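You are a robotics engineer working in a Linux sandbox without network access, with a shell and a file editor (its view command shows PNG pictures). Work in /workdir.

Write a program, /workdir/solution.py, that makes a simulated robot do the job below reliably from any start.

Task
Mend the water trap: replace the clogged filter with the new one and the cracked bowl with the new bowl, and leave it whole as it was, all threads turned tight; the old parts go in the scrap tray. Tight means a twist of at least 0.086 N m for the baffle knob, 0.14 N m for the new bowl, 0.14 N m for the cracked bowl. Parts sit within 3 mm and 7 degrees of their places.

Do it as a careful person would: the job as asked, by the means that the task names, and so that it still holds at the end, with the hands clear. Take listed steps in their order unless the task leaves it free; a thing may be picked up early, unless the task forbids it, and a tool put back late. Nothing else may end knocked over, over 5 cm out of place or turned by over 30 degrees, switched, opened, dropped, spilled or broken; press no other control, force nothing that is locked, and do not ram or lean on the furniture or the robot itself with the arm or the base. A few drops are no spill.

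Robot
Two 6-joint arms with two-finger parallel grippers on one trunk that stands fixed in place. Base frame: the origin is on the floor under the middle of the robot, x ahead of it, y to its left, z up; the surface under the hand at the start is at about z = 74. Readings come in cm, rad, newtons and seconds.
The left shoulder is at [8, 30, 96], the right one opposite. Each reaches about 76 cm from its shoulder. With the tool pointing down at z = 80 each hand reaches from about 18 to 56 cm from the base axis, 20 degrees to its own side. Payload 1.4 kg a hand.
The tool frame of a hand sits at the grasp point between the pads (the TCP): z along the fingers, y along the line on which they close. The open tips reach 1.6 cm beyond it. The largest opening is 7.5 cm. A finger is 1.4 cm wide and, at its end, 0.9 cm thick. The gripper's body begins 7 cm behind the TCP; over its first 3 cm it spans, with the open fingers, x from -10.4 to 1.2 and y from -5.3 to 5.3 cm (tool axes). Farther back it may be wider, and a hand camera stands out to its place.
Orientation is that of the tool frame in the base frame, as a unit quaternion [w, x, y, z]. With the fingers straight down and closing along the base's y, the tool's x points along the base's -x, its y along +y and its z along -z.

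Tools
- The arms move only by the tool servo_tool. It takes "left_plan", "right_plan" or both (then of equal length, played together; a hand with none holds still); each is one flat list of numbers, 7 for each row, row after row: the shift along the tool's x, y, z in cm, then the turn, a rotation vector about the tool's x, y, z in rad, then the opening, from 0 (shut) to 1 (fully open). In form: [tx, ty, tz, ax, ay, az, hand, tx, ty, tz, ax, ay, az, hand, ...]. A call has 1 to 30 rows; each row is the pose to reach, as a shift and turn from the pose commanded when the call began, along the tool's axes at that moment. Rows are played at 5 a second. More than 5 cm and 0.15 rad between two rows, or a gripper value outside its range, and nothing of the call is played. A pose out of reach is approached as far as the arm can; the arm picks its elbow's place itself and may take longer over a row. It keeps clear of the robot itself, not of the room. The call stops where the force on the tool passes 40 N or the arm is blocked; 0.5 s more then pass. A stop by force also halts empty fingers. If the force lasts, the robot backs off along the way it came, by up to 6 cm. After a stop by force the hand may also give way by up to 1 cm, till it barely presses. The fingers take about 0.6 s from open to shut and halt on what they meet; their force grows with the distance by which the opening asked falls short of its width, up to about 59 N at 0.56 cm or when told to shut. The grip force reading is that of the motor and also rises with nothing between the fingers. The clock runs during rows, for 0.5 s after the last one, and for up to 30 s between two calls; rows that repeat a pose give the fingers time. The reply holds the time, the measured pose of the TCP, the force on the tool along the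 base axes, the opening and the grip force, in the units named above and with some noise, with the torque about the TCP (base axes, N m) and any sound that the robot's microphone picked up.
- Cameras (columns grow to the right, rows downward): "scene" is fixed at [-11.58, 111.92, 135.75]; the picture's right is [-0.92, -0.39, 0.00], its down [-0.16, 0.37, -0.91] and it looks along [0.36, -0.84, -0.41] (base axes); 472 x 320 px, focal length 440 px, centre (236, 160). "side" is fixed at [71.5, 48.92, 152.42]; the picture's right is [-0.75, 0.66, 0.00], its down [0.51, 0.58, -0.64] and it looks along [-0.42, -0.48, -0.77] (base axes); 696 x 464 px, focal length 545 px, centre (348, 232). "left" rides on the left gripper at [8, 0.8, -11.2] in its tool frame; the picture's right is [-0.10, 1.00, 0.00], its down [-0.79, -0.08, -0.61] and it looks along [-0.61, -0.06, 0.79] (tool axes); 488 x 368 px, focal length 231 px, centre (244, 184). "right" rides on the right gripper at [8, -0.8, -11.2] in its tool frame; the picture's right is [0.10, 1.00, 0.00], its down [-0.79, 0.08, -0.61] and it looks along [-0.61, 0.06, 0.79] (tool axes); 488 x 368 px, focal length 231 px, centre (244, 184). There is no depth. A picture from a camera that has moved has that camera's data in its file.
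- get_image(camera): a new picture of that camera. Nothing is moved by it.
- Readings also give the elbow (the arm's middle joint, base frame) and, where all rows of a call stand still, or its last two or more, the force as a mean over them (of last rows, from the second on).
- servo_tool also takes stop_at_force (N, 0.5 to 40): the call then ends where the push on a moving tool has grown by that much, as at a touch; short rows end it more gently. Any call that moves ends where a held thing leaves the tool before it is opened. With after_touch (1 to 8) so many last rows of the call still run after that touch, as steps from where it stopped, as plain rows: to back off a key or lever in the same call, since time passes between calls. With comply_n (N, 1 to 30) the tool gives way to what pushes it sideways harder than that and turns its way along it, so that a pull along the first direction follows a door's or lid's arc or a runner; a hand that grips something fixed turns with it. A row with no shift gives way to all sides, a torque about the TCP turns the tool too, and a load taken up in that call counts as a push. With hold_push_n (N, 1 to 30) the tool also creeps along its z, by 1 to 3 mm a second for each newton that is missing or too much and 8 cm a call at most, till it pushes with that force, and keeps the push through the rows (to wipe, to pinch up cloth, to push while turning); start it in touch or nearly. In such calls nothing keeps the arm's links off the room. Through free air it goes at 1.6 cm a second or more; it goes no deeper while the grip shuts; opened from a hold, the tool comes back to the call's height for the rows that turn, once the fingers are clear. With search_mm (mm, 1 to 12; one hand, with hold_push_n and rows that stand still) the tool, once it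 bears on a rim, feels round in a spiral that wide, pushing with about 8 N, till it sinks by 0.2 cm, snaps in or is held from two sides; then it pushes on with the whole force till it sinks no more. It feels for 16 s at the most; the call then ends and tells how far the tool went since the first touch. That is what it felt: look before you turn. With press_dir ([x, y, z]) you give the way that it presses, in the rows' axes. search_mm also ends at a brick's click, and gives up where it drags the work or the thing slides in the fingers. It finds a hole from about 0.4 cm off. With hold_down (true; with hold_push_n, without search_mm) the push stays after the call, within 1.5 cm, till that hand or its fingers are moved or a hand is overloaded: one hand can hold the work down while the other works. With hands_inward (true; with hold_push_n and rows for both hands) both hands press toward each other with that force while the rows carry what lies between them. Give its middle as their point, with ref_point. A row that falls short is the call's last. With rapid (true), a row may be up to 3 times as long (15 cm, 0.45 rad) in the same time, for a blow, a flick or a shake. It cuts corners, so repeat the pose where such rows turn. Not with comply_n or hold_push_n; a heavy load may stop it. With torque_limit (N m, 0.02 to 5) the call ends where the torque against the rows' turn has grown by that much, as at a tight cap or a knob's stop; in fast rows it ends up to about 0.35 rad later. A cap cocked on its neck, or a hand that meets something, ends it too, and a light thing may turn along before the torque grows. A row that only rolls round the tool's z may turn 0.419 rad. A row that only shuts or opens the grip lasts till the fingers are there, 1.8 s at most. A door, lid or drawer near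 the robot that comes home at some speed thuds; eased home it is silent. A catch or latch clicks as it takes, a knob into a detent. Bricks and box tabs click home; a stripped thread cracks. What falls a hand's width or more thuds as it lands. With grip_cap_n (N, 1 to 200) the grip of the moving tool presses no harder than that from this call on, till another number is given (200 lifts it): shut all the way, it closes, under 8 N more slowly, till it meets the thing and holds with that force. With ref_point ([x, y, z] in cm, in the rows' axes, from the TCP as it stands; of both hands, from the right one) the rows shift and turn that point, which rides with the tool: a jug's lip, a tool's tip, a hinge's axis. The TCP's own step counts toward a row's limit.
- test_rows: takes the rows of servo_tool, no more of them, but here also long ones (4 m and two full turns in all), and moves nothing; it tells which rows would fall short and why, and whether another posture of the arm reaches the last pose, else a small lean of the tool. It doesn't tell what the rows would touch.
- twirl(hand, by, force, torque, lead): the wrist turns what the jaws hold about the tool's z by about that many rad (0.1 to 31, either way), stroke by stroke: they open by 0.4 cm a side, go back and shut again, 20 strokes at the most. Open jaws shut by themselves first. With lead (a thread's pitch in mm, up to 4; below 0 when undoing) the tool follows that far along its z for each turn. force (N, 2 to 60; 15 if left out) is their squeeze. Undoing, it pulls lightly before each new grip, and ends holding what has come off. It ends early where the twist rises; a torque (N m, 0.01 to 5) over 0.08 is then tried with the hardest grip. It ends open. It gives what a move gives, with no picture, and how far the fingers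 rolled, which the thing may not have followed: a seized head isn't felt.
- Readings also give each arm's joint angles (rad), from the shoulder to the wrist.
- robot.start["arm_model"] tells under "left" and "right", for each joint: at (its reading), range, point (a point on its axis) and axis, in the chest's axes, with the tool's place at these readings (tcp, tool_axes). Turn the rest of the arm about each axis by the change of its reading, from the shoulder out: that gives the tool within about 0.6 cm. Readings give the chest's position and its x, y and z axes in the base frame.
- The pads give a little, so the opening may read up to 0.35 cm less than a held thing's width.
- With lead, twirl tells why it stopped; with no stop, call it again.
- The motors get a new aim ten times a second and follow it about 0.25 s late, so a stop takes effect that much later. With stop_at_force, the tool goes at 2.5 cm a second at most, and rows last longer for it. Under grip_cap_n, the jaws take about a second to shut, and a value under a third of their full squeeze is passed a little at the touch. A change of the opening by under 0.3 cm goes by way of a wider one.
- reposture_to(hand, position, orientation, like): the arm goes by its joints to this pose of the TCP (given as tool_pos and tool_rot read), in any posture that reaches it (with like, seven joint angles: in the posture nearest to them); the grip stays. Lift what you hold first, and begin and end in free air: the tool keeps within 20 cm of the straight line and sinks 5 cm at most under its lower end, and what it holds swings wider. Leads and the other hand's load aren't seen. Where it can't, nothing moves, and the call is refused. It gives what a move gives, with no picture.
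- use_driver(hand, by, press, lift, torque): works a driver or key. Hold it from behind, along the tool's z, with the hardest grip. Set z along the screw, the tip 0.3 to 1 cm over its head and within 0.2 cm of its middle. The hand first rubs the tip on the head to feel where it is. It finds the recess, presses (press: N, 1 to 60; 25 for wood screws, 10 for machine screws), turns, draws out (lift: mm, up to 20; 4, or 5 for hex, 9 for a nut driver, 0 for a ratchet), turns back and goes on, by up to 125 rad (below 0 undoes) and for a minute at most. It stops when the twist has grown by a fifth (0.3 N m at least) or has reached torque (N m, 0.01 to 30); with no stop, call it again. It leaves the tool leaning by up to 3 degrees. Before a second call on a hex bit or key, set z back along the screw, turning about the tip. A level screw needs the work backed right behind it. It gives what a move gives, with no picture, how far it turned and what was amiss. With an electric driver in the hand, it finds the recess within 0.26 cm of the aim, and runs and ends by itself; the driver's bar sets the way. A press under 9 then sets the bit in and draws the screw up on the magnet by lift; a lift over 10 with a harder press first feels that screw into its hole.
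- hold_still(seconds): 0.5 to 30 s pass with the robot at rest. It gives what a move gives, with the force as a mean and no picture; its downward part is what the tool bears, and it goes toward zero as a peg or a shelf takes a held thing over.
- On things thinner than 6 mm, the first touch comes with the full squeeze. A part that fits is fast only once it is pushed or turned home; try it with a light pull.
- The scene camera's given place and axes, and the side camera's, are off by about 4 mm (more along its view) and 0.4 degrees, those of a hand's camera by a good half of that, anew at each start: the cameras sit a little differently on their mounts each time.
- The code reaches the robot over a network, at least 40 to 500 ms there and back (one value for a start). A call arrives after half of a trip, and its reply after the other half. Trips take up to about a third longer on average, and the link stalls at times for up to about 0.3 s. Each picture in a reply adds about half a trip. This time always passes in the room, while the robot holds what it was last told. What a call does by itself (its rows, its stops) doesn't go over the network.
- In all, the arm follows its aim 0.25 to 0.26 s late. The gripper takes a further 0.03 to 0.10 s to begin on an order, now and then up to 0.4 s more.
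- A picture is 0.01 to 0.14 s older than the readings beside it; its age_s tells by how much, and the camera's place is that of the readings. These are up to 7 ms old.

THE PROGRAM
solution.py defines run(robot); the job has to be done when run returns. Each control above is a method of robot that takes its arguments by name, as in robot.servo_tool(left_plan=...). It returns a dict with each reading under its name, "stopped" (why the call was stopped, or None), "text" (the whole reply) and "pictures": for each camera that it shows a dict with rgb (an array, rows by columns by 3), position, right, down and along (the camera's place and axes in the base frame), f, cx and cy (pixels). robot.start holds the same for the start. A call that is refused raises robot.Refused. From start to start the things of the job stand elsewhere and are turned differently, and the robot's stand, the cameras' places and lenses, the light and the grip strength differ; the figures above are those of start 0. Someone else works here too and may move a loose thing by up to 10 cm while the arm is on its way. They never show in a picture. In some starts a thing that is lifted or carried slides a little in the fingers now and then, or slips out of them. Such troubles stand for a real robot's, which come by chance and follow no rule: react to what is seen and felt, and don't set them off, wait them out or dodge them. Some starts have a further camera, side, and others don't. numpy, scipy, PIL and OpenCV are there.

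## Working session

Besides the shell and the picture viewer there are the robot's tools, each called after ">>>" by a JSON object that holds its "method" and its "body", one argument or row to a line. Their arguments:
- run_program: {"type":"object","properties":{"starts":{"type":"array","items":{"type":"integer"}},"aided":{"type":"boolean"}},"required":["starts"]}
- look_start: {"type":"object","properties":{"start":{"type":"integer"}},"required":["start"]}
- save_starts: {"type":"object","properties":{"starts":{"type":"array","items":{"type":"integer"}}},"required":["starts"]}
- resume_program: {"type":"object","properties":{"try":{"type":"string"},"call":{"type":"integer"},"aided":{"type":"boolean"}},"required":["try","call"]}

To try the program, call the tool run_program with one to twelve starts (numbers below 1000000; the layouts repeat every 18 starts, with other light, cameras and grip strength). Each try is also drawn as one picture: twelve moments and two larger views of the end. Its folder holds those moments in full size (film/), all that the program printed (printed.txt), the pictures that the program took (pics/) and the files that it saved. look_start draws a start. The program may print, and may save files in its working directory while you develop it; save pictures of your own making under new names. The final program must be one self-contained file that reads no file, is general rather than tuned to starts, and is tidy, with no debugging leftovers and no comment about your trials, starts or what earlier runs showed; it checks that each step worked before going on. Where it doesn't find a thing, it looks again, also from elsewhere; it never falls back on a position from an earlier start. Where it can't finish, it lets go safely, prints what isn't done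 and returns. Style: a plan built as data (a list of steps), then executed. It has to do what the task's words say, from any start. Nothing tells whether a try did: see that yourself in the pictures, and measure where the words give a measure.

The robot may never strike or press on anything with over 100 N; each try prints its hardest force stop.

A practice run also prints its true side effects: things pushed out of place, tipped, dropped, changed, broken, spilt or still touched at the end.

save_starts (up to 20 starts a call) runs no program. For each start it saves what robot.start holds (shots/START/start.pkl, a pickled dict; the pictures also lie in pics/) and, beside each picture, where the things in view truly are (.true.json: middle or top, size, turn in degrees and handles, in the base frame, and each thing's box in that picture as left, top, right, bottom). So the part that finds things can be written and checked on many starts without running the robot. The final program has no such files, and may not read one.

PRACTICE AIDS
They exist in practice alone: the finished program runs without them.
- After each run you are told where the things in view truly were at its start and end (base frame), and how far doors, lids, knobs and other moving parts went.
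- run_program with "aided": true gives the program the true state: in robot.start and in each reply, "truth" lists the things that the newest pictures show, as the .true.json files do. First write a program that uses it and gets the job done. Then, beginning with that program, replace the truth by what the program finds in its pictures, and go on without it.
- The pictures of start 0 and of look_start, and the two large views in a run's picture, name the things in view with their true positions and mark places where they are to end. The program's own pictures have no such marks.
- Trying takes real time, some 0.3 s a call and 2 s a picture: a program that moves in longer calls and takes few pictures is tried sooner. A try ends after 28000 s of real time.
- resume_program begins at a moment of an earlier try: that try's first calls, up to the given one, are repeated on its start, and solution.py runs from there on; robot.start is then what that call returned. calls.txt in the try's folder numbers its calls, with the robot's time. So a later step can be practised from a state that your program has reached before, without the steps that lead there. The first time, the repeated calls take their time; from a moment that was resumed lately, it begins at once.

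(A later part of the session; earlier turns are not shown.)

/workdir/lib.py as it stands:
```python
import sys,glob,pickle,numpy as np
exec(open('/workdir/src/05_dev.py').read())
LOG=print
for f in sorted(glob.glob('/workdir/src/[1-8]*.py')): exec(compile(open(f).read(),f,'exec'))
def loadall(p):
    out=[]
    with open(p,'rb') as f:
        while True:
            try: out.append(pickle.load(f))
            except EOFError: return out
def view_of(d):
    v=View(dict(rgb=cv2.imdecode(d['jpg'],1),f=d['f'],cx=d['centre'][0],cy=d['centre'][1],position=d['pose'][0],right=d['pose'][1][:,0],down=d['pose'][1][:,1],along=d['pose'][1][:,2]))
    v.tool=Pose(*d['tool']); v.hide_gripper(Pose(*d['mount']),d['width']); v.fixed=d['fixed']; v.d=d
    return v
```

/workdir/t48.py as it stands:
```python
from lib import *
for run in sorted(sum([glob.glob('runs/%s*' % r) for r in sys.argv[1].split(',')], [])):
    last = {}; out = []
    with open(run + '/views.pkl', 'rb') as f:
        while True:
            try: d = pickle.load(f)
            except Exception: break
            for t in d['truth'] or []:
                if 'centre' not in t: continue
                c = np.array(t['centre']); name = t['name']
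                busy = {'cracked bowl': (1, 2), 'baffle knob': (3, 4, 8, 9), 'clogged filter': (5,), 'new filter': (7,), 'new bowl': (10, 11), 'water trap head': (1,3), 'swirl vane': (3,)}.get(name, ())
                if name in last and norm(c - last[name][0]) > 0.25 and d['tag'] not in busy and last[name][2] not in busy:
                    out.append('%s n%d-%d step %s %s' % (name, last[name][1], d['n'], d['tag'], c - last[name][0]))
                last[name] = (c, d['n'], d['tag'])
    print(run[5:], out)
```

>>> {"method": "run_program", "body": {
  "starts": [294,298,316,300,301,310],
  "aided": true
}}

```text
start 294: the program ran to its end; ended at 1467 s after 552 calls; force stops 0; side effects: none; picture: runs/048_start294/film.png
truly, at the start (base frame, cm): new filter middle [38.6, 3.2, 76.2], turned -84.0 degrees; new bowl middle [36.9, 26.2, 76.1], turned 1.0 degrees; cracked bowl middle [45.5, 1.5, 81.6], turned -90.0 degrees; scrap tray top [46.0, -13.0, 75.4], turned -90.0 degrees; scrap tray middle [46.0, -13.0, 76.2], turned -90.0 degrees; water trap head middle [45.0, 1.5, 78.7], turned -90.0 degrees; repair board middle [50.5, 0.0, 75.0], turned -90.0 degrees
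truly, at the end (base frame, cm): swirl vane middle [45.5, 1.5, 78.6], turned -92.0 degrees; new filter middle [45.5, 1.5, 80.4], turned -84.0 degrees; baffle knob middle [45.5, 1.5, 82.3], turned 1.0 degrees; new bowl middle [45.5, 1.5, 81.6], turned -41.0 degrees; cracked bowl middle [41.8, -11.8, 79.0], turned -147.0 degrees; scrap tray top [46.0, -13.0, 75.4], turned -90.0 degrees; scrap tray middle [46.0, -13.0, 76.2], turned -90.0 degrees
The water trap is mended.

start 298: the program ran to its end; ended at 1256 s after 495 calls; force stops 0; side effects: none; picture: runs/048_start298/film.png
truly, at the start (base frame, cm): new filter middle [52.6, 8.3, 76.2], turned -35.0 degrees; new bowl middle [56.5, 0.7, 78.6], turned -156.0 degrees; cracked bowl middle [45.5, -8.5, 81.6], turned -90.0 degrees; scrap tray top [46.0, -23.0, 75.4], turned -90.0 degrees; scrap tray middle [46.0, -23.0, 76.2], turned -90.0 degrees; water trap head middle [45.0, -8.5, 78.7], turned -90.0 degrees; repair board middle [50.5, -10.0, 75.0], turned -90.0 degrees
truly, at the end (base frame, cm): swirl vane middle [45.5, -8.4, 78.6], turned -91.0 degrees; new filter middle [45.5, -8.5, 80.4], turned -52.0 degrees; baffle knob middle [45.5, -8.5, 82.3], turned -6.0 degrees; new bowl middle [45.5, -8.5, 81.6], turned -156.0 degrees; clogged filter middle [48.5, -22.9, 76.6], turned -60.0 degrees; cracked bowl middle [42.2, -22.9, 79.0], turned 138.0 degrees; scrap tray top [46.0, -23.0, 75.4], turned -90.0 degrees; scrap tray middle [46.0, -23.0, 76.2], turned -90.0 degrees
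The water trap is mended.

start 316: the program ran to its end; ended at 1277 s after 520 calls; force stops 0; side effects: none; picture: runs/048_start316/film.png
truly, at the start (base frame, cm): new filter middle [52.6, 8.3, 76.2], turned -35.0 degrees; new bowl middle [56.5, 0.7, 78.6], turned -156.0 degrees; cracked bowl middle [45.5, -8.5, 81.6], turned -90.0 degrees; scrap tray top [46.0, -23.0, 75.4], turned -90.0 degrees; scrap tray middle [46.0, -23.0, 76.2], turned -90.0 degrees; water trap head middle [45.0, -8.5, 78.7], turned -90.0 degrees; repair board middle [50.5, -10.0, 75.0], turned -90.0 degrees
truly, at the end (base frame, cm): swirl vane middle [45.5, -8.5, 78.6], turned -91.0 degrees; new filter middle [45.5, -8.5, 80.4], turned -51.0 degrees; baffle knob middle [45.5, -8.5, 82.3], turned -10.0 degrees; new bowl middle [45.5, -8.5, 81.6], turned -157.0 degrees; clogged filter middle [48.8, -21.5, 76.6], turned -75.0 degrees; cracked bowl middle [42.0, -23.1, 79.0], turned -151.0 degrees; scrap tray top [46.0, -23.0, 75.4], turned -90.0 degrees; scrap tray middle [46.0, -23.0, 76.2], turned -90.0 degrees
The water trap is mended.

start 300: the program ran to its end; ended at 1475 s after 524 calls; force stops 0; side effects: none; picture: runs/048_start300/film.png
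truly, at the start (base frame, cm): new filter middle [45.7, 6.8, 76.2], turned 124.0 degrees; new bowl middle [35.7, 12.7, 78.6], turned 142.0 degrees; cracked bowl middle [35.5, -3.5, 81.6], turned -90.0 degrees; scrap tray top [36.0, -18.0, 75.4], turned -90.0 degrees; scrap tray middle [36.0, -18.0, 76.2], turned -90.0 degrees; water trap head middle [35.1, -3.5, 78.7], turned -90.0 degrees; repair board middle [40.5, -5.0, 75.0], turned -90.0 degrees; trap leaflet middle [70.0, -5.2, 87.3], turned -95.0 degrees
truly, at the end (base frame, cm): swirl vane middle [35.5, -3.5, 78.6], turned -91.0 degrees; new filter middle [35.5, -3.5, 80.4], turned 119.0 degrees; baffle knob middle [35.5, -3.5, 82.3], turned 176.0 degrees; new bowl middle [35.5, -3.5, 81.6], turned 141.0 degrees; clogged filter middle [38.6, -17.9, 76.6], turned -89.0 degrees; cracked bowl middle [32.5, -17.9, 79.0], turned 127.0 degrees; scrap tray top [36.0, -18.0, 75.4], turned -90.0 degrees; scrap tray middle [36.0, -18.0, 76.2], turned -90.0 degrees
The water trap is mended.

start 301: the program ran to its end; ended at 1415 s after 518 calls; force stops 0; side effects: none; picture: runs/048_start301/film.png
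truly, at the start (base frame, cm): new filter middle [28.2, 8.3, 76.2], turned 106.0 degrees; new bowl middle [26.9, 29.5, 77.6], turned -112.0 degrees; cracked bowl middle [35.5, 6.5, 81.6], turned -90.0 degrees; scrap tray top [36.0, -8.0, 75.4], turned -90.0 degrees; scrap tray middle [36.0, -8.0, 76.2], turned -90.0 degrees; water trap head middle [35.0, 6.5, 78.7], turned -90.0 degrees; repair board middle [40.5, 5.0, 75.0], turned -90.0 degrees; trap leaflet middle [70.1, 4.6, 87.3], turned -87.0 degrees
truly, at the end (base frame, cm): new filter middle [35.5, 6.5, 80.4], turned 119.0 degrees; new bowl middle [35.5, 6.5, 81.6], turned -112.0 degrees; clogged filter middle [38.7, -7.8, 76.6], turned 15.0 degrees; cracked bowl middle [32.0, -8.0, 79.0], turned -101.0 degrees; scrap tray top [36.0, -8.0, 75.4], turned -90.0 degrees; scrap tray middle [36.0, -8.0, 76.2], turned -90.0 degrees; water trap head middle [35.0, 6.5, 78.7], turned -91.0 degrees
Trouble while trying to put the baffle knob on the stud: the baffle knob slid in the fingers and needs a new grip
The water trap is mended.

start 310: the program ran to its end; ended at 1319 s after 506 calls; force stops 0; side effects: none; picture: runs/048_start310/film.png
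truly, at the start (base frame, cm): new filter middle [42.9, -3.0, 76.2], turned -83.0 degrees; new bowl middle [45.6, 28.6, 77.6], turned 124.0 degrees; cracked bowl middle [40.5, 6.5, 81.6], turned -90.0 degrees; scrap tray top [52.2, 10.7, 75.4], turned 172.0 degrees; water trap head middle [40.0, 6.5, 78.7], turned -90.0 degrees; repair board middle [45.5, 5.0, 75.0], turned -90.0 degrees; scrap tray middle [52.2, 10.7, 76.2], turned 172.0 degrees
truly, at the end (base frame, cm): swirl vane middle [40.5, 6.5, 78.6], turned -91.0 degrees; new filter middle [40.5, 6.5, 80.4], turned -84.0 degrees; baffle knob middle [40.5, 6.5, 82.3], turned 1.0 degrees; new bowl middle [40.5, 6.5, 81.6], turned 123.0 degrees; clogged filter middle [50.1, 8.2, 76.6], turned -149.0 degrees; cracked bowl middle [52.8, 14.3, 79.0], turned -63.0 degrees; scrap tray top [52.2, 10.7, 75.4], turned 172.0 degrees
The water trap is mended.
```

```bash
cd /workdir; for r in runs/048*; do echo $r; grep 'TROUBLE\|SLID\|NOTICED\|^search\|out of reach\|ASTRAY\|UNEXPECTED\|^check\|CRAMPED' $r/log.txt; done; python3 t48.py 048
```

```text
runs/048_start294
SLID? cracked bowl sunk 0.62 tipped 0.66 (array([-0.02,  0.01, -0.53, -0.  , -0.  , -0.  ]), 'E[ 0.02 -0.04  0.01] t15')
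check scrap tray 0.88 E[ 0.02 -0.01 -0.  ] t0
check cracked bowl 0.34 E[-0.08  0.04 -0.02] t0
check clogged filter 0.88 E[0.04 0.04 0.  ] t0
runs/048_start298
SLID? clogged filter sunk 0.73 tipped 0.77 (array([ 0.  , -0.07,  0.09,  0.01, -0.01,  0.  ]), 'E[-0.06 -0.02  0.07] t0')
check scrap tray 0.83 E[-0.09 -0.06 -0.  ] t0
check cracked bowl 0.27 E[-0.06 -0.05 -0.02] t0
check clogged filter 0.86 E[ 0.08 -0.08  0.  ] t0
runs/048_start300
check scrap tray 0.84 E[-0.02 -0.   -0.  ] t0
check cracked bowl 0.29 E[-0.   -0.1  -0.02] t0
check clogged filter 0.88 E[ 0.07 -0.02  0.  ] t0
runs/048_start301
CRAMPED [ -1.99 -12.89   7.  ]
SLID? baffle knob sunk 0.68 tipped 0.77 (array([-0.01, -0.02, -0.27, -0.01, -0.  , -0.  ]), 'E[-0.01 -0.05 -0.04] t0')
TROUBLE put the baffle knob on the stud the baffle knob slid in the fingers and needs a new grip 
check scrap tray 0.76 E[-0.02  0.02 -0.  ] t0
check cracked bowl 0.51 E[ 0.09 -0.08 -0.02] t0
check clogged filter 0.71 E[0.09 0.01 0.  ] t0
runs/048_start310
check scrap tray 0.89 E[ 0.03  0.06 -0.  ] t0
check cracked bowl 0.37 E[ 0.   -0.11 -0.02] t0
check clogged filter 0.82 E[-0.   -0.05  0.  ] t0
runs/048_start316
CRAMPED [ -1.93 -11.6    7.23]
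check scrap tray 0.83 E[ 0.01  0.01 -0.  ] t0
check cracked bowl 0.40 E[ 0.03 -0.01 -0.02] t0
check clogged filter 0.73 E[0.03 0.04 0.  ] t0
048_start294 []
048_start298 []
048_start300 []
048_start301 []
048_start310 []
048_start316 []
```

View /workdir/runs/048_start294/film.png

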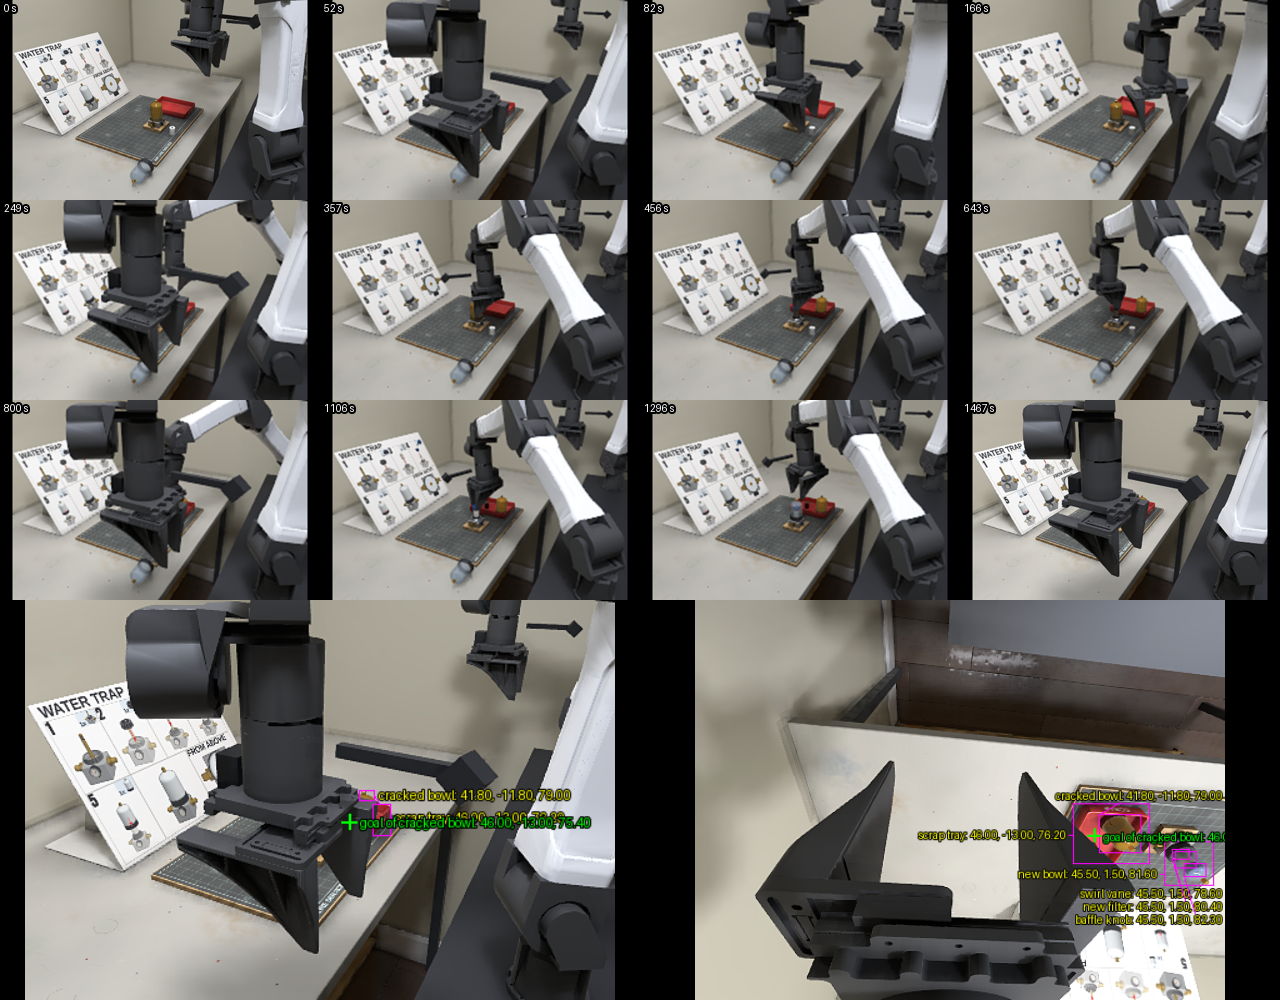

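```bash
cd /workdir && cat src/10_base.py src/20_view.py
```

```text
"""Mends the water trap: new filter and new bowl on, old ones into the scrap tray.

Lengths are in cm. The world frame lies at the middle of the repair board's top face, square with its
grid. The grid gives the true pose of each hand camera, which corrects the arms' readings as they go.
"""
import functools
import itertools
from dataclasses import dataclass

import cv2
import numpy as np
from scipy import ndimage as ndi
from scipy.linalg import block_diag
from scipy.optimize import least_squares
from scipy.spatial.transform import Rotation

EX, EY, EZ = np.eye(3)
DOWN = np.diag([-1.0, 1.0, -1.0])


class Trouble(Exception):
    """A step did not work; back tells how many steps before it have to be done again."""

    def __init__(self, words, back=0):
        super().__init__(words)
        self.back = back


# ---------------------------------------------------------------- geometry

def skew(a):
    return np.array([[0.0, -a[2], a[1]], [a[2], 0.0, -a[0]], [-a[1], a[0], 0.0]])


def turn(w):
    """Rotation matrix of a rotation vector."""
    return cv2.Rodrigues(np.asarray(w, float))[0]


def turn_of(R):
    """Rotation vector of a rotation matrix."""
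    return Rotation.from_matrix(R).as_rotvec()


def squared_up(M):
    u, _, vt = np.linalg.svd(np.asarray(M, float))
    return u @ vt


def unit(v):
    v = np.asarray(v, float)
    return v / np.maximum(np.linalg.norm(v, axis=-1, keepdims=True), 1e-12)


def norm(v):
    return float(np.linalg.norm(v))


def heading(angle):
    return np.array([np.cos(angle), np.sin(angle), 0.0])


def wrap(angle):
    return (angle + np.pi) % (2 * np.pi) - np.pi


def ramp(x, zero, one):
    return np.clip((x - zero) / (one - zero), 0.0, 1.0)


def at_height(p, z):
    return np.array([p[0], p[1], z], float)


def angle_between(a, b):
    return float(np.arccos(np.clip(unit(a) @ unit(b), -1.0, 1.0)))


def swing(a, b):
    """The shortest rotation that takes direction a to direction b."""
    return turn(unit(np.cross(a, b)) * angle_between(a, b))


def transposed(M):
    return np.swapaxes(M, -1, -2)


@dataclass
class Pose:
    """A place and an orientation, or a batch of them."""
    p: np.ndarray
    R: np.ndarray

    def __matmul__(self, other):
        return Pose(self.p + (self.R @ other.p[..., None])[..., 0], self.R @ other.R)

    def __getitem__(self, k):
        return Pose(self.p[k], self.R[k])

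    def inverse(self):
        return Pose(-(transposed(self.R) @ self.p[..., None])[..., 0], transposed(self.R))

    def place(self, points):
        return (self.p if self.p.ndim == 1 else self.p[:, None]) + np.asarray(points, float) @ transposed(self.R)

    def local(self, points):
        return (np.asarray(points, float) - self.p) @ self.R

    def moved(self, shift):
        return Pose(self.p + shift, self.R)

    def nudged(self, d):
        """Shifted by d[:3] and turned about its own origin by d[3:], in the outer frame's axes."""
        return Pose(self.p + d[:3], turn(d[3:]) @ self.R)

    def gap_to(self, other):
        return np.concatenate([other.p - self.p, turn_of(other.R @ transposed(self.R))], -1)

    @property
    def axis(self):
        return self.R[..., 2]


def batch(poses):
    return Pose(np.array([pose.p for pose in poses]), np.array([pose.R for pose in poses]))


def turned(w):
    return Pose(np.zeros(3), turn(w))


def along(foot, axis=EZ):
    """A frame at foot with z along the axis and y level."""
    bearing = np.arctan2(axis[1], axis[0])
    return Pose(np.asarray(foot, float), turn(EZ * bearing) @ turn(EY * angle_between(axis, EZ)))


def hand_pose(p, yaw, lean=0.0):
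    """Fingers down at p with the camera looking towards yaw; a positive lean brings the camera over p."""
    return Pose(np.asarray(p, float), turn(EZ * yaw) @ turn(EY * lean) @ DOWN)


def yaw_of(tool):
    return np.arctan2(-tool.R[..., 0, 1], tool.R[..., 1, 1])


# ---------------------------------------------------------------- pictures

# Outline of the open fingers in the left hand's tool frame, each line from the tip back, with the
# side on which the background lies. The right hand is the mirror image.
FINGER_LINES = [
    (1, [[0.44, -3.75, 1.34], [-0.15, -3.75, 1.42], [-0.81, -3.75, 1.01], [-1.66, -3.75, -0.04],
         [-2.62, -3.75, -1.47], [-3.50, -3.75, -2.80]]),
    (-1, [[0.5, -4.136, 1.44], [0.5, -4.319, 0.45], [0.5, -4.477, -0.54], [0.5, -4.748, -1.52],
          [0.5, -5.258, -2.68], [0.5, -5.837, -4.09]]),
    (-1, [[0.25, 3.75, 1.50], [-0.35, 3.75, 1.59], [-1.03, 3.75, 1.04], [-1.87, 3.75, 0.02],
          [-2.72, 3.75, -1.49], [-3.52, 3.75, -2.85]]),
    (1, [[0.5, 4.080, 1.26], [0.5, 4.271, 0.23], [0.5, 4.434, -0.80], [0.5, 4.740, -1.71],
         [0.5, 5.245, -2.87], [0.5, 5.764, -4.12]]),
]
FINGER_HULL = np.array([[0.55, 0.0, 1.55], [-0.7, 0.0, 1.6], [0.55, 0.45, 1.5], [0.55, 1.05, -1.7],
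                        [0.55, 2.7, -5.6], [0.55, 2.9, -7.2], [-5.5, 0.0, -6.0], [0.55, 0.0, -7.2]])
BODY_HULL = np.array([[x, y, z] for x in (-10.4, 1.3) for y in (-5.3, 5.3) for z in (-6.6, -9.5)])
CAMERA_MOUNT = Pose(np.array([7.959, 0.777, -11.273]), turn([-0.4960, -0.5470, 1.6010]))
FULL_OPENING = 7.5


class View:
    """One picture, with the camera's pose in the world and what the own gripper hides."""

    def __init__(self, picture):
        self.rgb = np.asarray(picture["rgb"])[..., :3].astype(np.float32)
        self.grey = self.rgb.mean(2)
        self.f = picture["f"]
        self.centre = np.array([picture["cx"], picture["cy"]], float)
        axes = np.array([picture["right"], picture["down"], picture["along"]], float).T
        self.told = Pose(np.array(picture["position"], float), squared_up(axes))
        self.pose = self.told
        self.hidden = np.zeros(self.grey.shape, np.uint8)
        self.tool = self.on_grid = self.opening = None
        self.fixed = False

    def pixels(self, points, pose=None):
        y = (pose or self.pose).local(points)
        return self.centre + self.f * y[..., :2] / np.maximum(y[..., 2:], 0.5)

    def rays(self, uv):
        uv = np.asarray(uv, float)
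        return np.concatenate([(uv - self.centre) / self.f, np.ones(uv.shape[:-1] + (1,))], -1)

    def on_level(self, uv, z, pose=None):
        pose = pose or self.pose
        d = self.rays(uv) @ pose.R.T
        return pose.p + d * ((z - pose.p[2]) / np.minimum(d[..., 2:], -1e-3))

    def sample(self, image, uv):
        at = [uv[..., 1] - 0.5, uv[..., 0] - 0.5]
        if image.ndim == 2:
            return ndi.map_coordinates(image, at, order=1, mode="nearest")
        return np.stack([ndi.map_coordinates(image[..., k], at, order=1, mode="nearest")
                         for k in range(image.shape[2])], -1)

    def pick(self, image, uv, *layer):
        rows, cols = image.shape[:2]
        row, col = np.clip(uv[..., 1].astype(int), 0, rows - 1), np.clip(uv[..., 0].astype(int), 0, cols - 1)
        return image[(row, col, *layer)]

    def frames(self, uv):
        return np.all((uv >= 2) & (uv < np.array(self.grey.shape[::-1]) - 2), -1)

    def shows(self, uv):
        return self.frames(uv) & (self.pick(self.hidden, uv) == 0)

    def hide(self, points, pose=None):
        uv = np.clip(self.pixels(points, pose), -3000, 3000)
        cv2.fillConvexPoly(self.hidden, cv2.convexHull(np.round(uv - 0.5).astype(np.int32)), 1)

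    def hide_gripper(self, mount, opening):
        self.opening = opening
        for side in (1, -1):
            self.hide((FINGER_HULL + EY * opening / 2) * [1, side, 1], mount)
        self.hide(BODY_HULL, mount)
        self.hidden = cv2.dilate(self.hidden, np.ones((3, 3), np.uint8))

    def edges(self, image, uv, normals, reach, rising):
        """Offset along each normal to the strongest edge, and its strength.

        rising is +1 where the image grows along the normal, -1 where it falls and 0 for either.
        """
        steps = np.arange(-reach - 1, reach + 1.01, 0.25)
        profile = self.sample(image, uv[:, None] + steps[None, :, None] * normals[:, None])
        slope = 4 * ndi.gaussian_filter1d(profile, 3, axis=1, order=1)[:, 4:-4]
        if slope.ndim == 3:
            slope = np.linalg.norm(slope, axis=2)
        else:
            sign = np.broadcast_to(rising, len(uv))[:, None]
            slope = np.where(sign == 0, np.abs(slope), slope * sign)
        k = np.clip(slope.argmax(1), 1, slope.shape[1] - 2)
        i = np.arange(len(k))
        a, b, c = slope[i, k - 1], slope[i, k], slope[i, k + 1]
        return -reach + 0.25 * (k + np.clip((a - c) / 2 / np.minimum(a - 2 * b + c, -1e-6), -1, 1)), b


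def nominal_mount(side):
    flip = np.diag([1.0, side, 1.0])
    return Pose(flip @ CAMERA_MOUNT.p, flip @ CAMERA_MOUNT.R @ np.diag([side, 1.0, 1.0]))


def fit_mount(view, side):
    """The camera's true pose on the hand, from the outline of the open fingers."""
    points, tangents, outward = [], [], []
    for sign, line in FINGER_LINES:
        line = np.array(line) * [1, side, 1]
        for a, b in zip(line, line[1:]):
            for t in (0.125, 0.375, 0.625, 0.875):
                points.append(a + t * (b - a))
                tangents.append(b - a)
                outward.append(sign * side)
    points, tangents, outward = np.array(points), np.array(tangents), np.array(outward)[:, None]
    mount, x = nominal_mount(side), np.zeros(6)
    for reach, scale in ((12, 2.0), (6, 1.0), (2, 0.3), (2, 0.3)):
        uv = view.pixels(points, mount.nudged(x))
        onward = unit(view.pixels(points + 0.01 * tangents, mount.nudged(x)) - uv)
        normals = onward[:, ::-1] * [1, -1] * outward
        image = np.log(view.grey + 10) if reach > 2 else view.grey
        found = uv + normals * view.edges(image, uv, normals, reach, 1)[0][:, None]

        def misfit(d):
            off = ((view.pixels(points, mount.nudged(d)) - found) * normals).sum(1)
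            return np.r_[off, d[:3] / 0.6, d[3:] / 0.012]

        x = least_squares(misfit, x, loss="cauchy", f_scale=scale, x_scale=[1] * 3 + [0.05] * 3).x
    return mount.nudged(x)


# ---------------------------------------------------------------- the board's grid

BOARD_HALF = np.array([15.0, 20.0])
TABLE_Z = -1.0
GRID_PITCH = np.array([1.979, 1.985])
GRID_PHASE = np.array([0.99, 0.0])
GRID_LINES = (np.r_[GRID_PITCH[0] * (np.arange(14) - 6.5), 14.08],
              np.r_[-19.03, GRID_PITCH[1] * np.arange(-9, 10), 19.03])


class Grid:
    """The thin bright lines in a view, and the camera pose that lays them on the board's grid."""

    def __init__(self, view):
        self.view = view
        g = np.log(view.grey + 12)
        gx, gy, gxx, gyy, gxy = (ndi.gaussian_filter(g, 1.0, order=o)
                                 for o in ((0, 1), (1, 0), (0, 2), (2, 0), (1, 1)))
        split = np.hypot((gxx - gyy) / 2, gxy) + 1e-6
        ridge = split - (gxx + gyy) / 2
        weight = np.clip(ridge, 0, 0.05) ** 2
        a = ndi.gaussian_filter((gyy - gxx) / 2 / split * weight, 2.0)
        b = ndi.gaussian_filter(-gxy / split * weight, 2.0)
        straight = np.hypot(a, b) > 0.7 * ndi.gaussian_filter(weight, 2.0)
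        angle = 0.5 * np.arctan2(b, a)
        nx, ny = np.cos(angle), np.sin(angle)
        t = -(gx * nx + gy * ny) / np.minimum(gxx * nx * nx + 2 * gxy * nx * ny + gyy * ny * ny, -1e-6)
        keep = (ridge > 0.010) & straight & (np.abs(t * nx) <= 0.5) & (np.abs(t * ny) <= 0.5)
        rows, cols = np.nonzero(keep)
        normals = np.stack([nx[keep], ny[keep]], -1).astype(float)
        uv = np.stack([cols, rows], -1) + 0.5 + t[keep][:, None] * normals
        smooth = ndi.gaussian_filter(g, 0.7)
        even = np.abs(view.sample(smooth, uv + 2.8 * normals) - view.sample(smooth, uv - 2.8 * normals)) < 0.15
        colour = view.sample(view.rgb, uv)
        keep = even & view.shows(uv) & (colour[:, 0] - colour[:, 1] < 0.25 * (colour.mean(1) + 10))
        self.uv, self.normals = uv[keep], normals[keep]
        self.rays = view.rays(self.uv)

    def families(self, pose):
        """For each point the axis across its line, and how far the line's direction is off."""
        off = [np.abs((unit(v[:2] - self.rays[:, :2] * v[2]) * self.normals).sum(1)) for v in pose.R[:2]]
        return (off[0] < off[1]).astype(int), np.minimum(*off)

    def lock(self, pose, pivot, span, step, rises):
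        """Turns the camera about pivot till the lines repeat at the grid's pitch, and shifts it into phase."""
        family, off = self.families(pose)
        far = np.linalg.norm(self.view.on_level(self.uv, 0.0, pose) - pose.p, axis=1)
        chosen = np.nonzero((off < 0.3) & (far < 1.6 * pose.p[2]))[0]
        chosen = chosen[::max(1, len(chosen) // 400)]
        family = family[chosen]
        if min((family == 0).sum(), (family == 1).sum()) < 25:
            return pose, 0.0
        steps = np.radians(np.arange(-span, span + 0.01, step))
        turns = Rotation.from_rotvec(list(itertools.product(steps, repeat=3))).as_matrix()
        eyes = pivot + turns @ (pose.p - pivot)
        d = np.einsum("kij,nj->kni", turns, self.rays[chosen] @ pose.R.T)
        slope = np.where(family == 0, d[..., 0] / GRID_PITCH[0], d[..., 1] / GRID_PITCH[1]) / -d[..., 2]
        best = (-1.0,)
        for rise in rises:
            angle = (2 * np.pi * slope * (eyes[:, 2:] + rise)).astype(np.float32)
            wave = np.cos(angle) + 1j * np.sin(angle)
            sums = np.stack([wave[:, family == axis].sum(1) for axis in (0, 1)], 1)
            k = np.abs(sums).sum(1).argmax()
            if np.abs(sums[k]).sum() > best[0]:
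                best = (np.abs(sums[k]).sum(), eyes[k] + EZ * rise, turns[k], np.angle(sums[k]) / (2 * np.pi))
        power, eye, swivel, phase = best
        shift = ((GRID_PHASE - eye[:2]) / GRID_PITCH - phase + 0.5) % 1 - 0.5
        return Pose(eye + np.r_[shift * GRID_PITCH, 0.0], swivel @ pose.R), power / len(chosen)

    def refine(self, pose, endless=False):
        """Least-squares pose, its covariance, and the number of points that fit in the weaker family."""
        for scale in (1.0, 0.5, 0.3):
            ground = self.view.on_level(self.uv, 0.0, pose)
            family, off = self.families(pose)
            keep = off < 0.25
            foot = ground.copy()
            for axis, lines in enumerate(GRID_LINES):
                if endless:
                    lines = GRID_PHASE[axis] + GRID_PITCH[axis] * np.arange(-40, 41)
                nearest = lines[np.abs(ground[:, axis, None] - lines).argmin(1)]
                foot[:, axis] = np.where(family == axis, nearest, ground[:, axis])
                keep &= (ground[:, axis] > lines[0] - 0.4) & (ground[:, axis] < lines[-1] + 0.4)
            if keep.sum() < 60:
                return pose, None, 0
            foot, rays, family = foot[keep], self.rays[keep], family[keep]
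            ways = np.where(family[:, None] == 0, EY, EX)

            def misfit(d):
                camera = pose.nudged(d)
                plane = np.cross(foot - camera.p, ways) @ camera.R
                return (plane * rays).sum(1) / np.hypot(plane[:, 0], plane[:, 1]) * self.view.f

            fit = least_squares(misfit, np.zeros(6), loss="cauchy", f_scale=scale,
                                x_scale=[1] * 3 + [0.03] * 3, max_nfev=12)
            pose = pose.nudged(fit.x)
        good = np.abs(fit.fun) < 0.5
        self.view.on_grid = self.uv[keep][good]
        covariance = np.linalg.inv(fit.jac.T @ fit.jac + 1e-6 * np.eye(6)) * 0.8 ** 2
        return pose, covariance, int(min((good & (family == 0)).sum(), (good & (family == 1)).sum()))


def board_offset(views, reach):
    """By how many whole squares of its grid the dark mat lies off the origin in these views."""
    cells = np.stack(np.meshgrid(np.arange(-70, 71), np.arange(-80, 81), indexing="ij"), -1)
    points = np.concatenate([(cells + 0.5) * GRID_PITCH / 4, np.zeros(cells.shape[:2] + (1,))], -1)
    votes, counts = np.zeros((2,) + cells.shape[:2])
    for view in views:
        mat = np.median(view.sample(ndi.grey_opening(view.grey, size=5), view.on_grid))
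        uv = view.pixels(points)
        colour = view.sample(cv2.medianBlur(view.rgb.astype(np.uint8), 5).astype(np.float32), uv)
        grey = colour.mean(-1) + 1
        seen = view.shows(uv) & (np.linalg.norm(points - view.pose.p, axis=-1) < 1.8 * view.pose.p[2])
        seen &= (np.ptp(colour, axis=-1) < 0.4 * grey) & (grey > 0.55 * mat)
        votes += seen * np.clip(np.log(1.45 * mat / grey) / 0.25, -1, 1)
        counts += seen
    votes /= np.maximum(counts, 1)
    shifts = [np.r_[k * GRID_PITCH, 0.0] for k in itertools.product(range(-reach, reach + 1), repeat=2)]
    scores = [votes[np.all(np.abs(points - shift)[..., :2] < BOARD_HALF - 0.3, -1)].sum() for shift in shifts]
    LOG('anchor', shifts[int(np.argmax(scores))], np.sort(scores)[-3:])  # DEV
    return shifts[int(np.argmax(scores))]
```

```bash
cd /workdir && cat src/30_arm.py; cat t52.py
```

```text
# ---------------------------------------------------------------- the arms

JOINTS = [0, 1, 3, 4, 5, 6]
STRAIGHT_ELBOW, STRETCHED_ELBOW = 0.24, 0.45
TRUNK_FRONT, TRUNK_TOP = 16.6, 95.0


class Chain:
    """Kinematics of one arm as its motors read it, in the base frame."""

    def __init__(self, start, name):
        model = start["arm_model"][name]
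        chest = Pose(np.array(start["chest position"], float), np.array(start["chest axes"], float).T)
        self.zero = np.array(model["at"])[JOINTS]
        self.low, self.high = np.array(model["range"])[JOINTS].T
        self.low[2] = STRAIGHT_ELBOW
        self.points = chest.place(np.array(model["point"])[JOINTS])
        self.axes = unit(np.array(model["axis"])[JOINTS] @ chest.R.T)
        self.tool = chest @ Pose(np.array(model["tcp"], float), squared_up(np.array(model["tool_axes"]).T))

    def forward(self, q):
        """The tool's pose and the Jacobian."""
        R, t = np.broadcast_to(np.eye(3), q.shape[:-1] + (3, 3)), np.zeros(3)
        axes, points = np.empty((2,) + q.shape + (3,))
        for j, K in enumerate(map(skew, self.axes)):
            angle = q[..., j, None, None] - self.zero[j]
            axes[..., j, :], points[..., j, :] = R @ self.axes[j], R @ self.points[j] + t
            R = R @ (np.eye(3) + np.sin(angle) * K + (1 - np.cos(angle)) * (K @ K))
            t = points[..., j, :] - R @ self.points[j]
        tool = Pose(R @ self.tool.p + t, R @ self.tool.R)
        return tool, transposed(np.concatenate([np.cross(axes, tool.p[..., None, :] - points), axes], -1))

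    def inverse(self, goal, seed):
        """Joint angles for a pose, not a number where it is out of reach."""
        q = seed.copy()
        for _ in range(25):
            tool, J = self.forward(q)
            gap = tool.gap_to(goal)
            there = np.abs(gap * [1, 1, 1, 20, 20, 20]).max(-1, keepdims=True) < 2e-3
            if there.all():
                break
            step = np.linalg.solve(transposed(J) @ J + 1e-6 * np.eye(6), transposed(J) @ gap[..., None])[..., 0]
            q = q + step / np.maximum(1.0, np.abs(step).max(-1, keepdims=True) / 0.5)
            q[..., 2] = np.maximum(q[..., 2], STRAIGHT_ELBOW + 0.03)
        return np.where(there, q, np.nan)

    def room(self, q):
        """The least room to a joint's end, to a stretched arm or to the trunk, in rad; 1 cm counts as 0.04."""
        tool = self.forward(q)[0]
        body, camera = tool.place(BODY_HULL), tool.place([CAMERA_MOUNT.p * [1, 0, 1]])[..., 0, :]
        trunk = np.maximum(body[..., 0] - TRUNK_FRONT, body[..., 2] - TRUNK_TOP).min(-1)
        shoulder = np.linalg.norm((camera - self.points[0])[..., :2], axis=-1) - 11.5
        shoulder = np.maximum(shoulder, camera[..., 2] - TRUNK_TOP - 10.0)
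        platform = np.maximum(camera[..., 0] - TRUNK_FRONT - 2.5, camera[..., 2] - TRUNK_TOP + 2.0)
        ends = (np.minimum(q - self.low, self.high - q) * [1, 1, 0.4, 1, 1, 1]).min(-1)
        ends = np.minimum(ends, 0.4 * (q[..., 2] - STRETCHED_ELBOW))
        return np.nan_to_num(np.minimum(ends, 0.04 * np.min([trunk, shoulder, platform], 0)), nan=-9.0)


class Calibration:
    """Kalman filter that learns where the tool truly is for given motor readings.

    State: joint offsets, sag under gravity, play in the gears, the shoulder's pose, a turn of the
    tool frame, and an error that holds only near the present posture.
    """
    OFFSET, SAG, PLAY, SHOULDER, TOOL, LOCAL = (slice(0, 6), slice(6, 12), slice(12, 18), slice(18, 24),
                                                slice(24, 27), slice(27, 33))
    LOCAL_SPREAD = np.array([0.09] * 3 + [0.0025] * 3)
    SPREAD = np.r_[0.02, 0.02, 0.02, 0.05, 0.05, 0.05, 0.0, 0.015, 0.02, 0.03, 0.0, 0.0, [0.0012] * 6,
                   2.0, 2.0, 0.5, 0.012, 0.015, 0.03, [0.004] * 3, LOCAL_SPREAD]

    def __init__(self, chain, board):
        self.chain, self.board = chain, np.array(board, float)
        self.x = np.zeros(33)
        self.x[self.PLAY] = [-0.0028, -0.0008, 0.0, -0.001, -0.0015, -0.0015]
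        self.P = np.diag(self.SPREAD ** 2)

    def bend(self, q, way):
        """What the joints truly have beyond their readings, and the load that each bears."""
        tool, J = self.chain.forward(q)
        weight_at = (tool.R @ [-4.4, 0.0, -14.0])[..., None, :]
        load = (J[..., 2, :] + np.cross(transposed(J[..., 3:, :]), weight_at)[..., 2]) / 40
        return self.x[self.OFFSET] + self.x[self.SAG] * load + self.x[self.PLAY] * way, load

    def shoulder(self):
        centre = self.chain.points[0]
        d = self.x[self.SHOULDER]
        R = turn(d[3:])
        return Pose(centre + d[:3] - R @ centre - self.board, R)

    def predict(self, q, way):
        """The tool's true pose in the world, and its derivative by the state."""
        bend, load = self.bend(q, way)
        tool, J = self.chain.forward(q + bend)
        frame = self.shoulder()
        J = np.vstack([frame.R @ J[:3], frame.R @ J[3:]])
        base = np.eye(6)
        base[:3, 3:] = -skew(frame.R @ (tool.p - self.chain.points[0]))
        tool = frame @ tool @ turned(self.x[self.TOOL])
        H = np.hstack([J, J * load, J * way, base, np.vstack([np.zeros((3, 3)), tool.R]), np.eye(6)])
        return tool.nudged(self.x[self.LOCAL]), H

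    def solve(self, goal, seed, way):
        """Motor readings at which the tool truly has this pose."""
        plain = goal.nudged(-self.x[self.LOCAL]) @ turned(-self.x[self.TOOL])
        true = self.chain.inverse(self.shoulder().inverse() @ plain, seed + self.x[self.OFFSET])
        return true - self.bend(true - self.x[self.OFFSET], way)[0]

    def travel(self, change):
        """Lets the local error fade as the posture changes."""
        keep = np.ones(33)
        keep[self.LOCAL] = np.exp(-norm(change) / 0.6 - 0.01)
        self.x *= keep
        self.P = self.P * np.outer(keep, keep)
        self.P[self.LOCAL, self.LOCAL] += np.diag(self.LOCAL_SPREAD ** 2 * (1 - keep[self.LOCAL] ** 2))

    def doubt(self, share):
        """Gives up a share of what was learnt."""
        self.P = self.P + share * np.diag(self.SPREAD ** 2)

    def spread(self, q, way):
        H = self.predict(q, way)[1]
        return H @ self.P @ H.T

    def learn(self, q, way, seen, covariance):
        prior = self.x.copy()
        for _ in range(3):
            tool, H = self.predict(q, way)
            gain = self.P @ H.T @ np.linalg.inv(H @ self.P @ H.T + covariance)
            self.x = prior + gain @ (tool.gap_to(seen) + H @ (self.x - prior))
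        self.P = self.P - gain @ H @ self.P
        self.P = (self.P + self.P.T) / 2


def eased(length, speed):
    """The share of a way that lies behind after each row, starting and ending gently."""
    for count in itertools.count(2):
        k = np.arange(count)
        steps = np.minimum(np.minimum(0.6 * (k + 0.7), 0.45 * (k[::-1] + 0.4)), 0.2 * speed)
        if steps.sum() >= length:
            return np.cumsum(steps) / steps.sum()


class Arm:
    """One arm, moved to true poses in the world with the friction of its joints allowed for."""

    def __init__(self, robot, name, board):
        self.robot, self.name = robot, name
        self.side = 1 if name == "left" else -1
        self.chain = Chain(robot.start, name)
        self.calibration = Calibration(self.chain, board)
        self.mount = nominal_mount(self.side)
        self.q = self.chain.zero.copy()
        self.way = np.zeros(6)
        self.read(robot.start)
        self.aim = self.q.copy()
        self.hand = 1.0
        self.stiff = np.zeros(6)
        self.unsure = np.zeros(6)
        self.anchored = False
        self.parked = False
        self.stopped = None
        self.mat_colours = []

    def read(self, reply):
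        self.reply = reply
        q = np.array(reply[self.name + "_joint angles"], float)[JOINTS]
        tool, J = self.chain.forward(q)
        gap = np.array(reply[self.name + "_tool_pos"]) - tool.p
        q += J[:3].T @ np.linalg.solve(J[:3] @ J[:3].T + 100 * np.eye(3), gap)
        self.calibration.travel(q - self.q)
        self.q = q
        self.width = reply[self.name + "_width"]

    @property
    def pose(self):
        return self.calibration.predict(self.q, self.way)[0]

    @property
    def shoulder(self):
        return self.calibration.shoulder().place(self.chain.points[0])

    @property
    def yaw(self):
        return yaw_of(self.pose)

    def bearing(self, point):
        """The direction from the shoulder to a point."""
        d = np.asarray(point) - self.shoulder
        return np.arctan2(d[..., 1], d[..., 0])

    def pointing_down(self, place, yaw):
        """The pose with the fingers down at a place in the base frame, mirrored for the right arm."""
        return hand_pose(place * [1, self.side, 1] - self.calibration.board, yaw * self.side)

    def joints_for(self, goal):
        bearing = self.bearing(goal.place([[-4.4, 0.0, -18.0]])[..., 0, :])
        roll = wrap(yaw_of(goal) - bearing)
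        seed = np.stack(np.broadcast_arrays(-self.side * bearing, 0.5, 1.5, 1.0, np.pi / 2, self.side * roll), -1)
        return self.calibration.solve(goal, seed, np.zeros(6))

    def room(self, goal):
        return self.chain.room(self.joints_for(goal))

    def line(self, goals, speed, start=None):
        """Joint angles row by row along straight lines through the goals."""
        q = self.q if start is None else start
        way, least = self.way, min(self.chain.room(q) - 0.01, 0.0)
        poses = [self.calibration.predict(q, way)[0]] + list(goals)
        gaps = [a.gap_to(b) for a, b in zip(poses, poses[1:])]
        ends = np.r_[0.0, np.cumsum([max(norm(g[:3]), 20 * norm(g[3:]), 1e-4) for g in gaps])]
        path = []
        for s in eased(ends[-1], speed) * ends[-1]:
            k = min(np.searchsorted(ends, s) - 1, len(gaps) - 1)
            goal = poses[k].nudged(gaps[k] * (s - ends[k]) / (ends[k + 1] - ends[k]))
            near = self.calibration.solve(goal, q, way)
            if self.chain.room(near) < least:
                raise Trouble(f"the {self.name} arm does not reach {np.round(goal.p, 1)}")
            way = self.ways(near - q, way)
            q = self.calibration.solve(goal, near, way)
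            path.append(q if np.isfinite(q).all() else near)
            q = path[-1]
        return path

    def arch(self, end, lift, speed=16.0):
        """Joint angles row by row, straight to the end's but with the arm raised on the way."""
        change = end - self.q
        s = eased(norm(change * [40, 40, 30, 20, 20, 20]) + 60 * lift, speed)
        bump = np.sin(np.pi / 2 * np.minimum(np.minimum(s, 1 - s) / 0.3, 1.0))
        slow = s - lift / (lift + 0.1) * np.sin(2 * np.pi * s) / (2 * np.pi)
        return self.q + slow[:, None] * change - lift * bump[:, None] * np.eye(6)[1]

    def friction(self, q):
        """The middle and half the width of the band of aims within which each joint sticks."""
        load = abs(self.calibration.bend(q, 0.0)[1][1]) - 0.95
        return (q + 1e-3 * np.array([0.0, -3.3, -3.5 - 8 * load, 0.7 + 7 * load, 0.0, 0.0]),
                1e-3 * np.array([6.0 - 6 * load, 24.6 + 22.5 * load, 16.0, 12.5, 15.5, 14.5]))

    @staticmethod
    def ways(change, before):
        return np.clip(before + change / 0.002, -1, 1)

    def leads(self, path):
        """The aims that take the joints along a path: each is led by what its friction takes up."""
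        q, (middle, slack) = self.q, self.friction(self.q)
        lead, aims = np.clip((self.aim - middle) / slack, -1, 1), []
        for row in path:
            lead, q = self.ways(row - q, lead), row
            middle, slack = self.friction(q)
            aims.append(middle + slack * lead)
        return aims

    def play(self, aims, opening=None, rest=1, **options):
        """Sends the motors' aims as rows. False where the arm was stopped or fell short of them."""
        hand = self.hand if opening is None else float(np.clip(opening / FULL_OPENING, 0, 1))
        rows, last = [], self.aim
        for aim in aims:
            aim = np.clip(aim, self.chain.low + 0.03, self.chain.high - 0.015)
            gap = self.chain.forward(last)[0].gap_to(self.chain.forward(aim)[0])
            parts = int(max(norm(gap[:3]) / 4.5, norm(gap[3:]) / 0.142)) + 1
            rows += [last + (aim - last) * (k + 1) / parts for k in range(parts)]
            last = aim
        rows += [last] * rest
        for first in range(0, len(rows), 30):
            origin, plan, start = self.chain.forward(self.aim)[0].inverse(), [], self.q
            for aim in rows[first:first + 30]:
                step = origin @ self.chain.forward(aim)[0]
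                plan += [*step.p, *turn_of(step.R), hand]
            self.read(self.robot.servo_tool(**{self.name + "_plan": [float(v) for v in plan]}, **options))
            middle, slack = self.friction(self.q)
            pull = np.clip(1.5 * (aim - middle) / slack, -1, 1)
            self.way = np.where(np.abs(pull) == 1, pull, self.ways(self.q - start, self.way))
            self.aim, self.hand = aim, hand
            self.stopped = self.reply["stopped"]
            astray = (np.abs(aim - middle) - slack)[:5].max() > 0.06
            if astray and not self.stopped: LOG('ASTRAY', np.round(1000 * (aim - middle)), self.stopped)  # DEV
            if self.stopped or astray or "out of reach" in self.reply["text"]:
                self.settle()
                return False
        return True

    def settle(self):
        """Makes the pose at which the arm has come to rest the commanded one."""
        self.read(self.robot.hold_still(seconds=0.6))
        rest, (middle, slack) = self.q.copy(), self.friction(self.q)
        tool = self.chain.forward(rest)[0]
        x, y, z, w = Rotation.from_matrix(tool.R).as_quat().tolist()
        try:
            self.read(self.robot.reposture_to(hand=self.name, position=tool.p.tolist(), orientation=[w, x, y, z],
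                                              like=self.reply[self.name + "_joint angles"]))
            self.aim = rest
        except self.robot.Refused:
            LOG('REFUSED settle')  # DEV
            self.aim = rest if self.stopped else np.clip(self.aim, middle - slack, middle + slack)
            self.unsure = np.ones(6)

    def go(self, *goals, speed=12.0, **options):
        """Moves to the goals one after the other, in straight lines."""
        path = []
        for goal in goals:
            path += self.line([goal], speed, path[-1] if path else None)
        return self.follow(path, **options)

    def follow(self, path, **options):
        start, aims = self.q, self.leads(path)
        if not self.play(aims, **options):
            return False
        middle, slack = self.friction(path[-1])
        gain = self.unsure * (np.abs(aims[-1] - middle) > 0.99 * slack) * (np.abs(self.q - start) > 0.02)
        self.aim = self.aim + gain * np.clip(self.q - path[-1], -0.02, 0.02)
        self.unsure = self.unsure / (1 + gain)
        return True

    def glide(self, goals, speed=13.0, **options):
        """Moves through the goals without halting."""
        return self.play(self.leads(self.line(goals, speed)), **options)

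    def relax(self, **options):
        """Takes the pull off all joints, so that friction holds them firmly."""
        return self.play([self.friction(self.q)[0]], **options)

    def trim(self, shift, point):
        """Shifts a point of the tool sideways by the wrist alone, which moves more finely than the arm."""
        tool, H = self.calibration.predict(self.q, self.way)
        J = H[:3, 3:5] + np.cross(H[3:, 3:5].T, tool.R @ point).T
        change = np.zeros(6)
        change[3:5] = np.linalg.solve(J[:2], shift[:2])
        middle, slack = self.friction(self.q + change)
        moving = np.abs(change) > 0.0012
        pull = middle + np.sign(change) * moving * (slack + self.stiff)
        before = self.q
        self.play([pull, pull, pull, middle], rest=0)
        short = (before + change - self.q) * np.sign(change)
        self.stiff = np.clip(self.stiff + 0.6 * np.clip(short, -0.004, 0.004) * moving, -0.006, 0.008)

    def dip_way(self, point):
        """Where a point of the tool goes for each cm that the shoulder alone lowers it."""
        tool, H = self.calibration.predict(self.q, self.way)
        way = H[:3, 1] + np.cross(H[3:, 1], tool.R @ point)
        return way / -way[2], -1 / way[2]

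    def dip(self, depth, point):
        """Lowers the tool by the shoulder alone: along a known line, however the joint sticks and slips."""
        change = self.dip_way(point)[1] * depth
        middle, slack = self.friction(self.q)
        count = int(abs(depth) / 0.15) + 2
        angles = np.sign(change) * slack[1] + change * np.arange(1, count + 1) / count
        return self.play(middle + np.outer(angles, np.eye(6)[1]))

    def jaws(self, opening, rest=3, **options):
        return self.play([], opening, rest, **options)

    def look(self):
        """A picture from the hand's camera, placed in the world by the board's grid where that shows."""
        view = View(self.robot.get_image(camera=self.name)["pictures"][self.name])
        view.hide_gripper(self.mount, self.width)
        q = self.chain.inverse(view.told @ nominal_mount(self.side).inverse(), self.q)
        if np.abs(q - self.q).max() < 0.02:
            self.q = q
        view.fixed = self.fix(view)
        view.tool = self.pose
        view.pose = view.tool @ self.mount
        if view.fixed:
            blurred = cv2.medianBlur(view.rgb.astype(np.uint8), 7)
            self.mat_colours.append(np.median(view.pick(blurred, view.on_grid), 0))
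        KEEP(self, view)  # DEV
        return view

    def fix(self, view):
        grid, tool = Grid(view), self.pose
        spread = self.calibration.spread(self.q, self.way)
        doubt = np.degrees(np.sqrt(np.diag(spread)[3:]).max())
        searches = [(9.0, 1.5, (-1.2, -0.6, 0.0, 0.6, 1.2))] if doubt > 1.5 else [
            (0.75, 0.75, (-0.3, 0.0, 0.3)), (3.0, 1.0, (-0.5, 0.0, 0.5))]
        for search in searches:
            camera, power = grid.lock(tool @ self.mount, tool.p, *search)
            if power < 0.45:
                continue
            camera, covariance, count = grid.refine(camera, endless=not self.anchored)
            squares = np.round(((camera @ self.mount.inverse()).p - tool.p)[:2] / GRID_PITCH)
            if squares.any():
                camera = camera.moved(-np.r_[squares * GRID_PITCH, 0.0])
                camera, covariance, count = grid.refine(camera, endless=not self.anchored)
            if count < (300 if doubt > 1.5 else 60):
                continue
            seen = camera @ self.mount.inverse()
            carry = np.eye(6)
            carry[:3, 3:] = -skew(seen.p - camera.p)
            covariance = carry @ covariance @ carry.T * ((1 if self.anchored else 6) + (150 / count) ** 2)
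            covariance += np.diag([0.01] * 3 + [0.0005] * 3) ** 2
            gap = tool.gap_to(seen)
            surprise = gap @ np.linalg.solve(spread + covariance, gap)
            LOG('fix', self.name, 'pw %.2f n %d surprise %.0f' % (power, count, surprise), np.round(gap[:3], 2), np.round(np.degrees(gap[3:]), 2))  # DEV
            if surprise < count / 6 or count > 300 and search is searches[-1] and np.abs(gap[:2]).max() < 1.0:
                if surprise > 60:
                    self.calibration.doubt(min(surprise / 2000, 1.0))
                self.calibration.learn(self.q, self.way, seen, covariance)
                return True
        LOG('no fix', self.name, 'pw %.2f' % power)  # DEV
        return False

import ast, re, collections
src = open('solution.py').read(); tree = ast.parse(src)
words = collections.Counter(re.findall(r'[A-Za-z_]\w*', src))
defs = set()
for node in ast.walk(tree):
    if isinstance(node, (ast.FunctionDef, ast.ClassDef)): defs.add(node.name)
    if isinstance(node, ast.Name) and isinstance(node.ctx, ast.Store): defs.add(node.id)
    if isinstance(node, ast.Attribute) and isinstance(node.ctx, ast.Store): defs.add(node.attr)
    if isinstance(node, ast.alias): defs.add(node.asname or node.name)
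print('used once:', sorted(d for d in defs if words[d] == 1))
loads = {n.attr for n in ast.walk(tree) if isinstance(n, ast.Attribute) and isinstance(n.ctx, ast.Load)}
print('attr never read:', sorted({n.attr for n in ast.walk(tree) if isinstance(n, ast.Attribute) and isinstance(n.ctx, ast.Store)} - loads))
top = {n.name for n in tree.body if isinstance(n, (ast.FunctionDef, ast.ClassDef))}
for fn in ast.walk(tree):
    if isinstance(fn, ast.FunctionDef):
        st = {n.id for n in ast.walk(fn) if isinstance(n, ast.Name) and isinstance(n.ctx, ast.Store)} | {a.arg for a in fn.args.args}
        ld = {n.id for n in ast.walk(fn) if isinstance(n, ast.Name) and isinstance(n.ctx, ast.Load)}
        if st - ld - {'_', 'self'}: print('unused in', fn.name, st - ld - {'_', 'self'})
        if st & top: print('shadows in', fn.name, st & top)
print('lines', src.count('\n'), 'longest', sorted(map(len, src.split('\n')))[-12:], sum(len(l) > 120 for l in src.split('\n')))
print([w for w in ('LOG', 'DEV', 'KEEP', 'ERR', 'Tap', 'open', 'pickle', 'truth') if words[w]])
```

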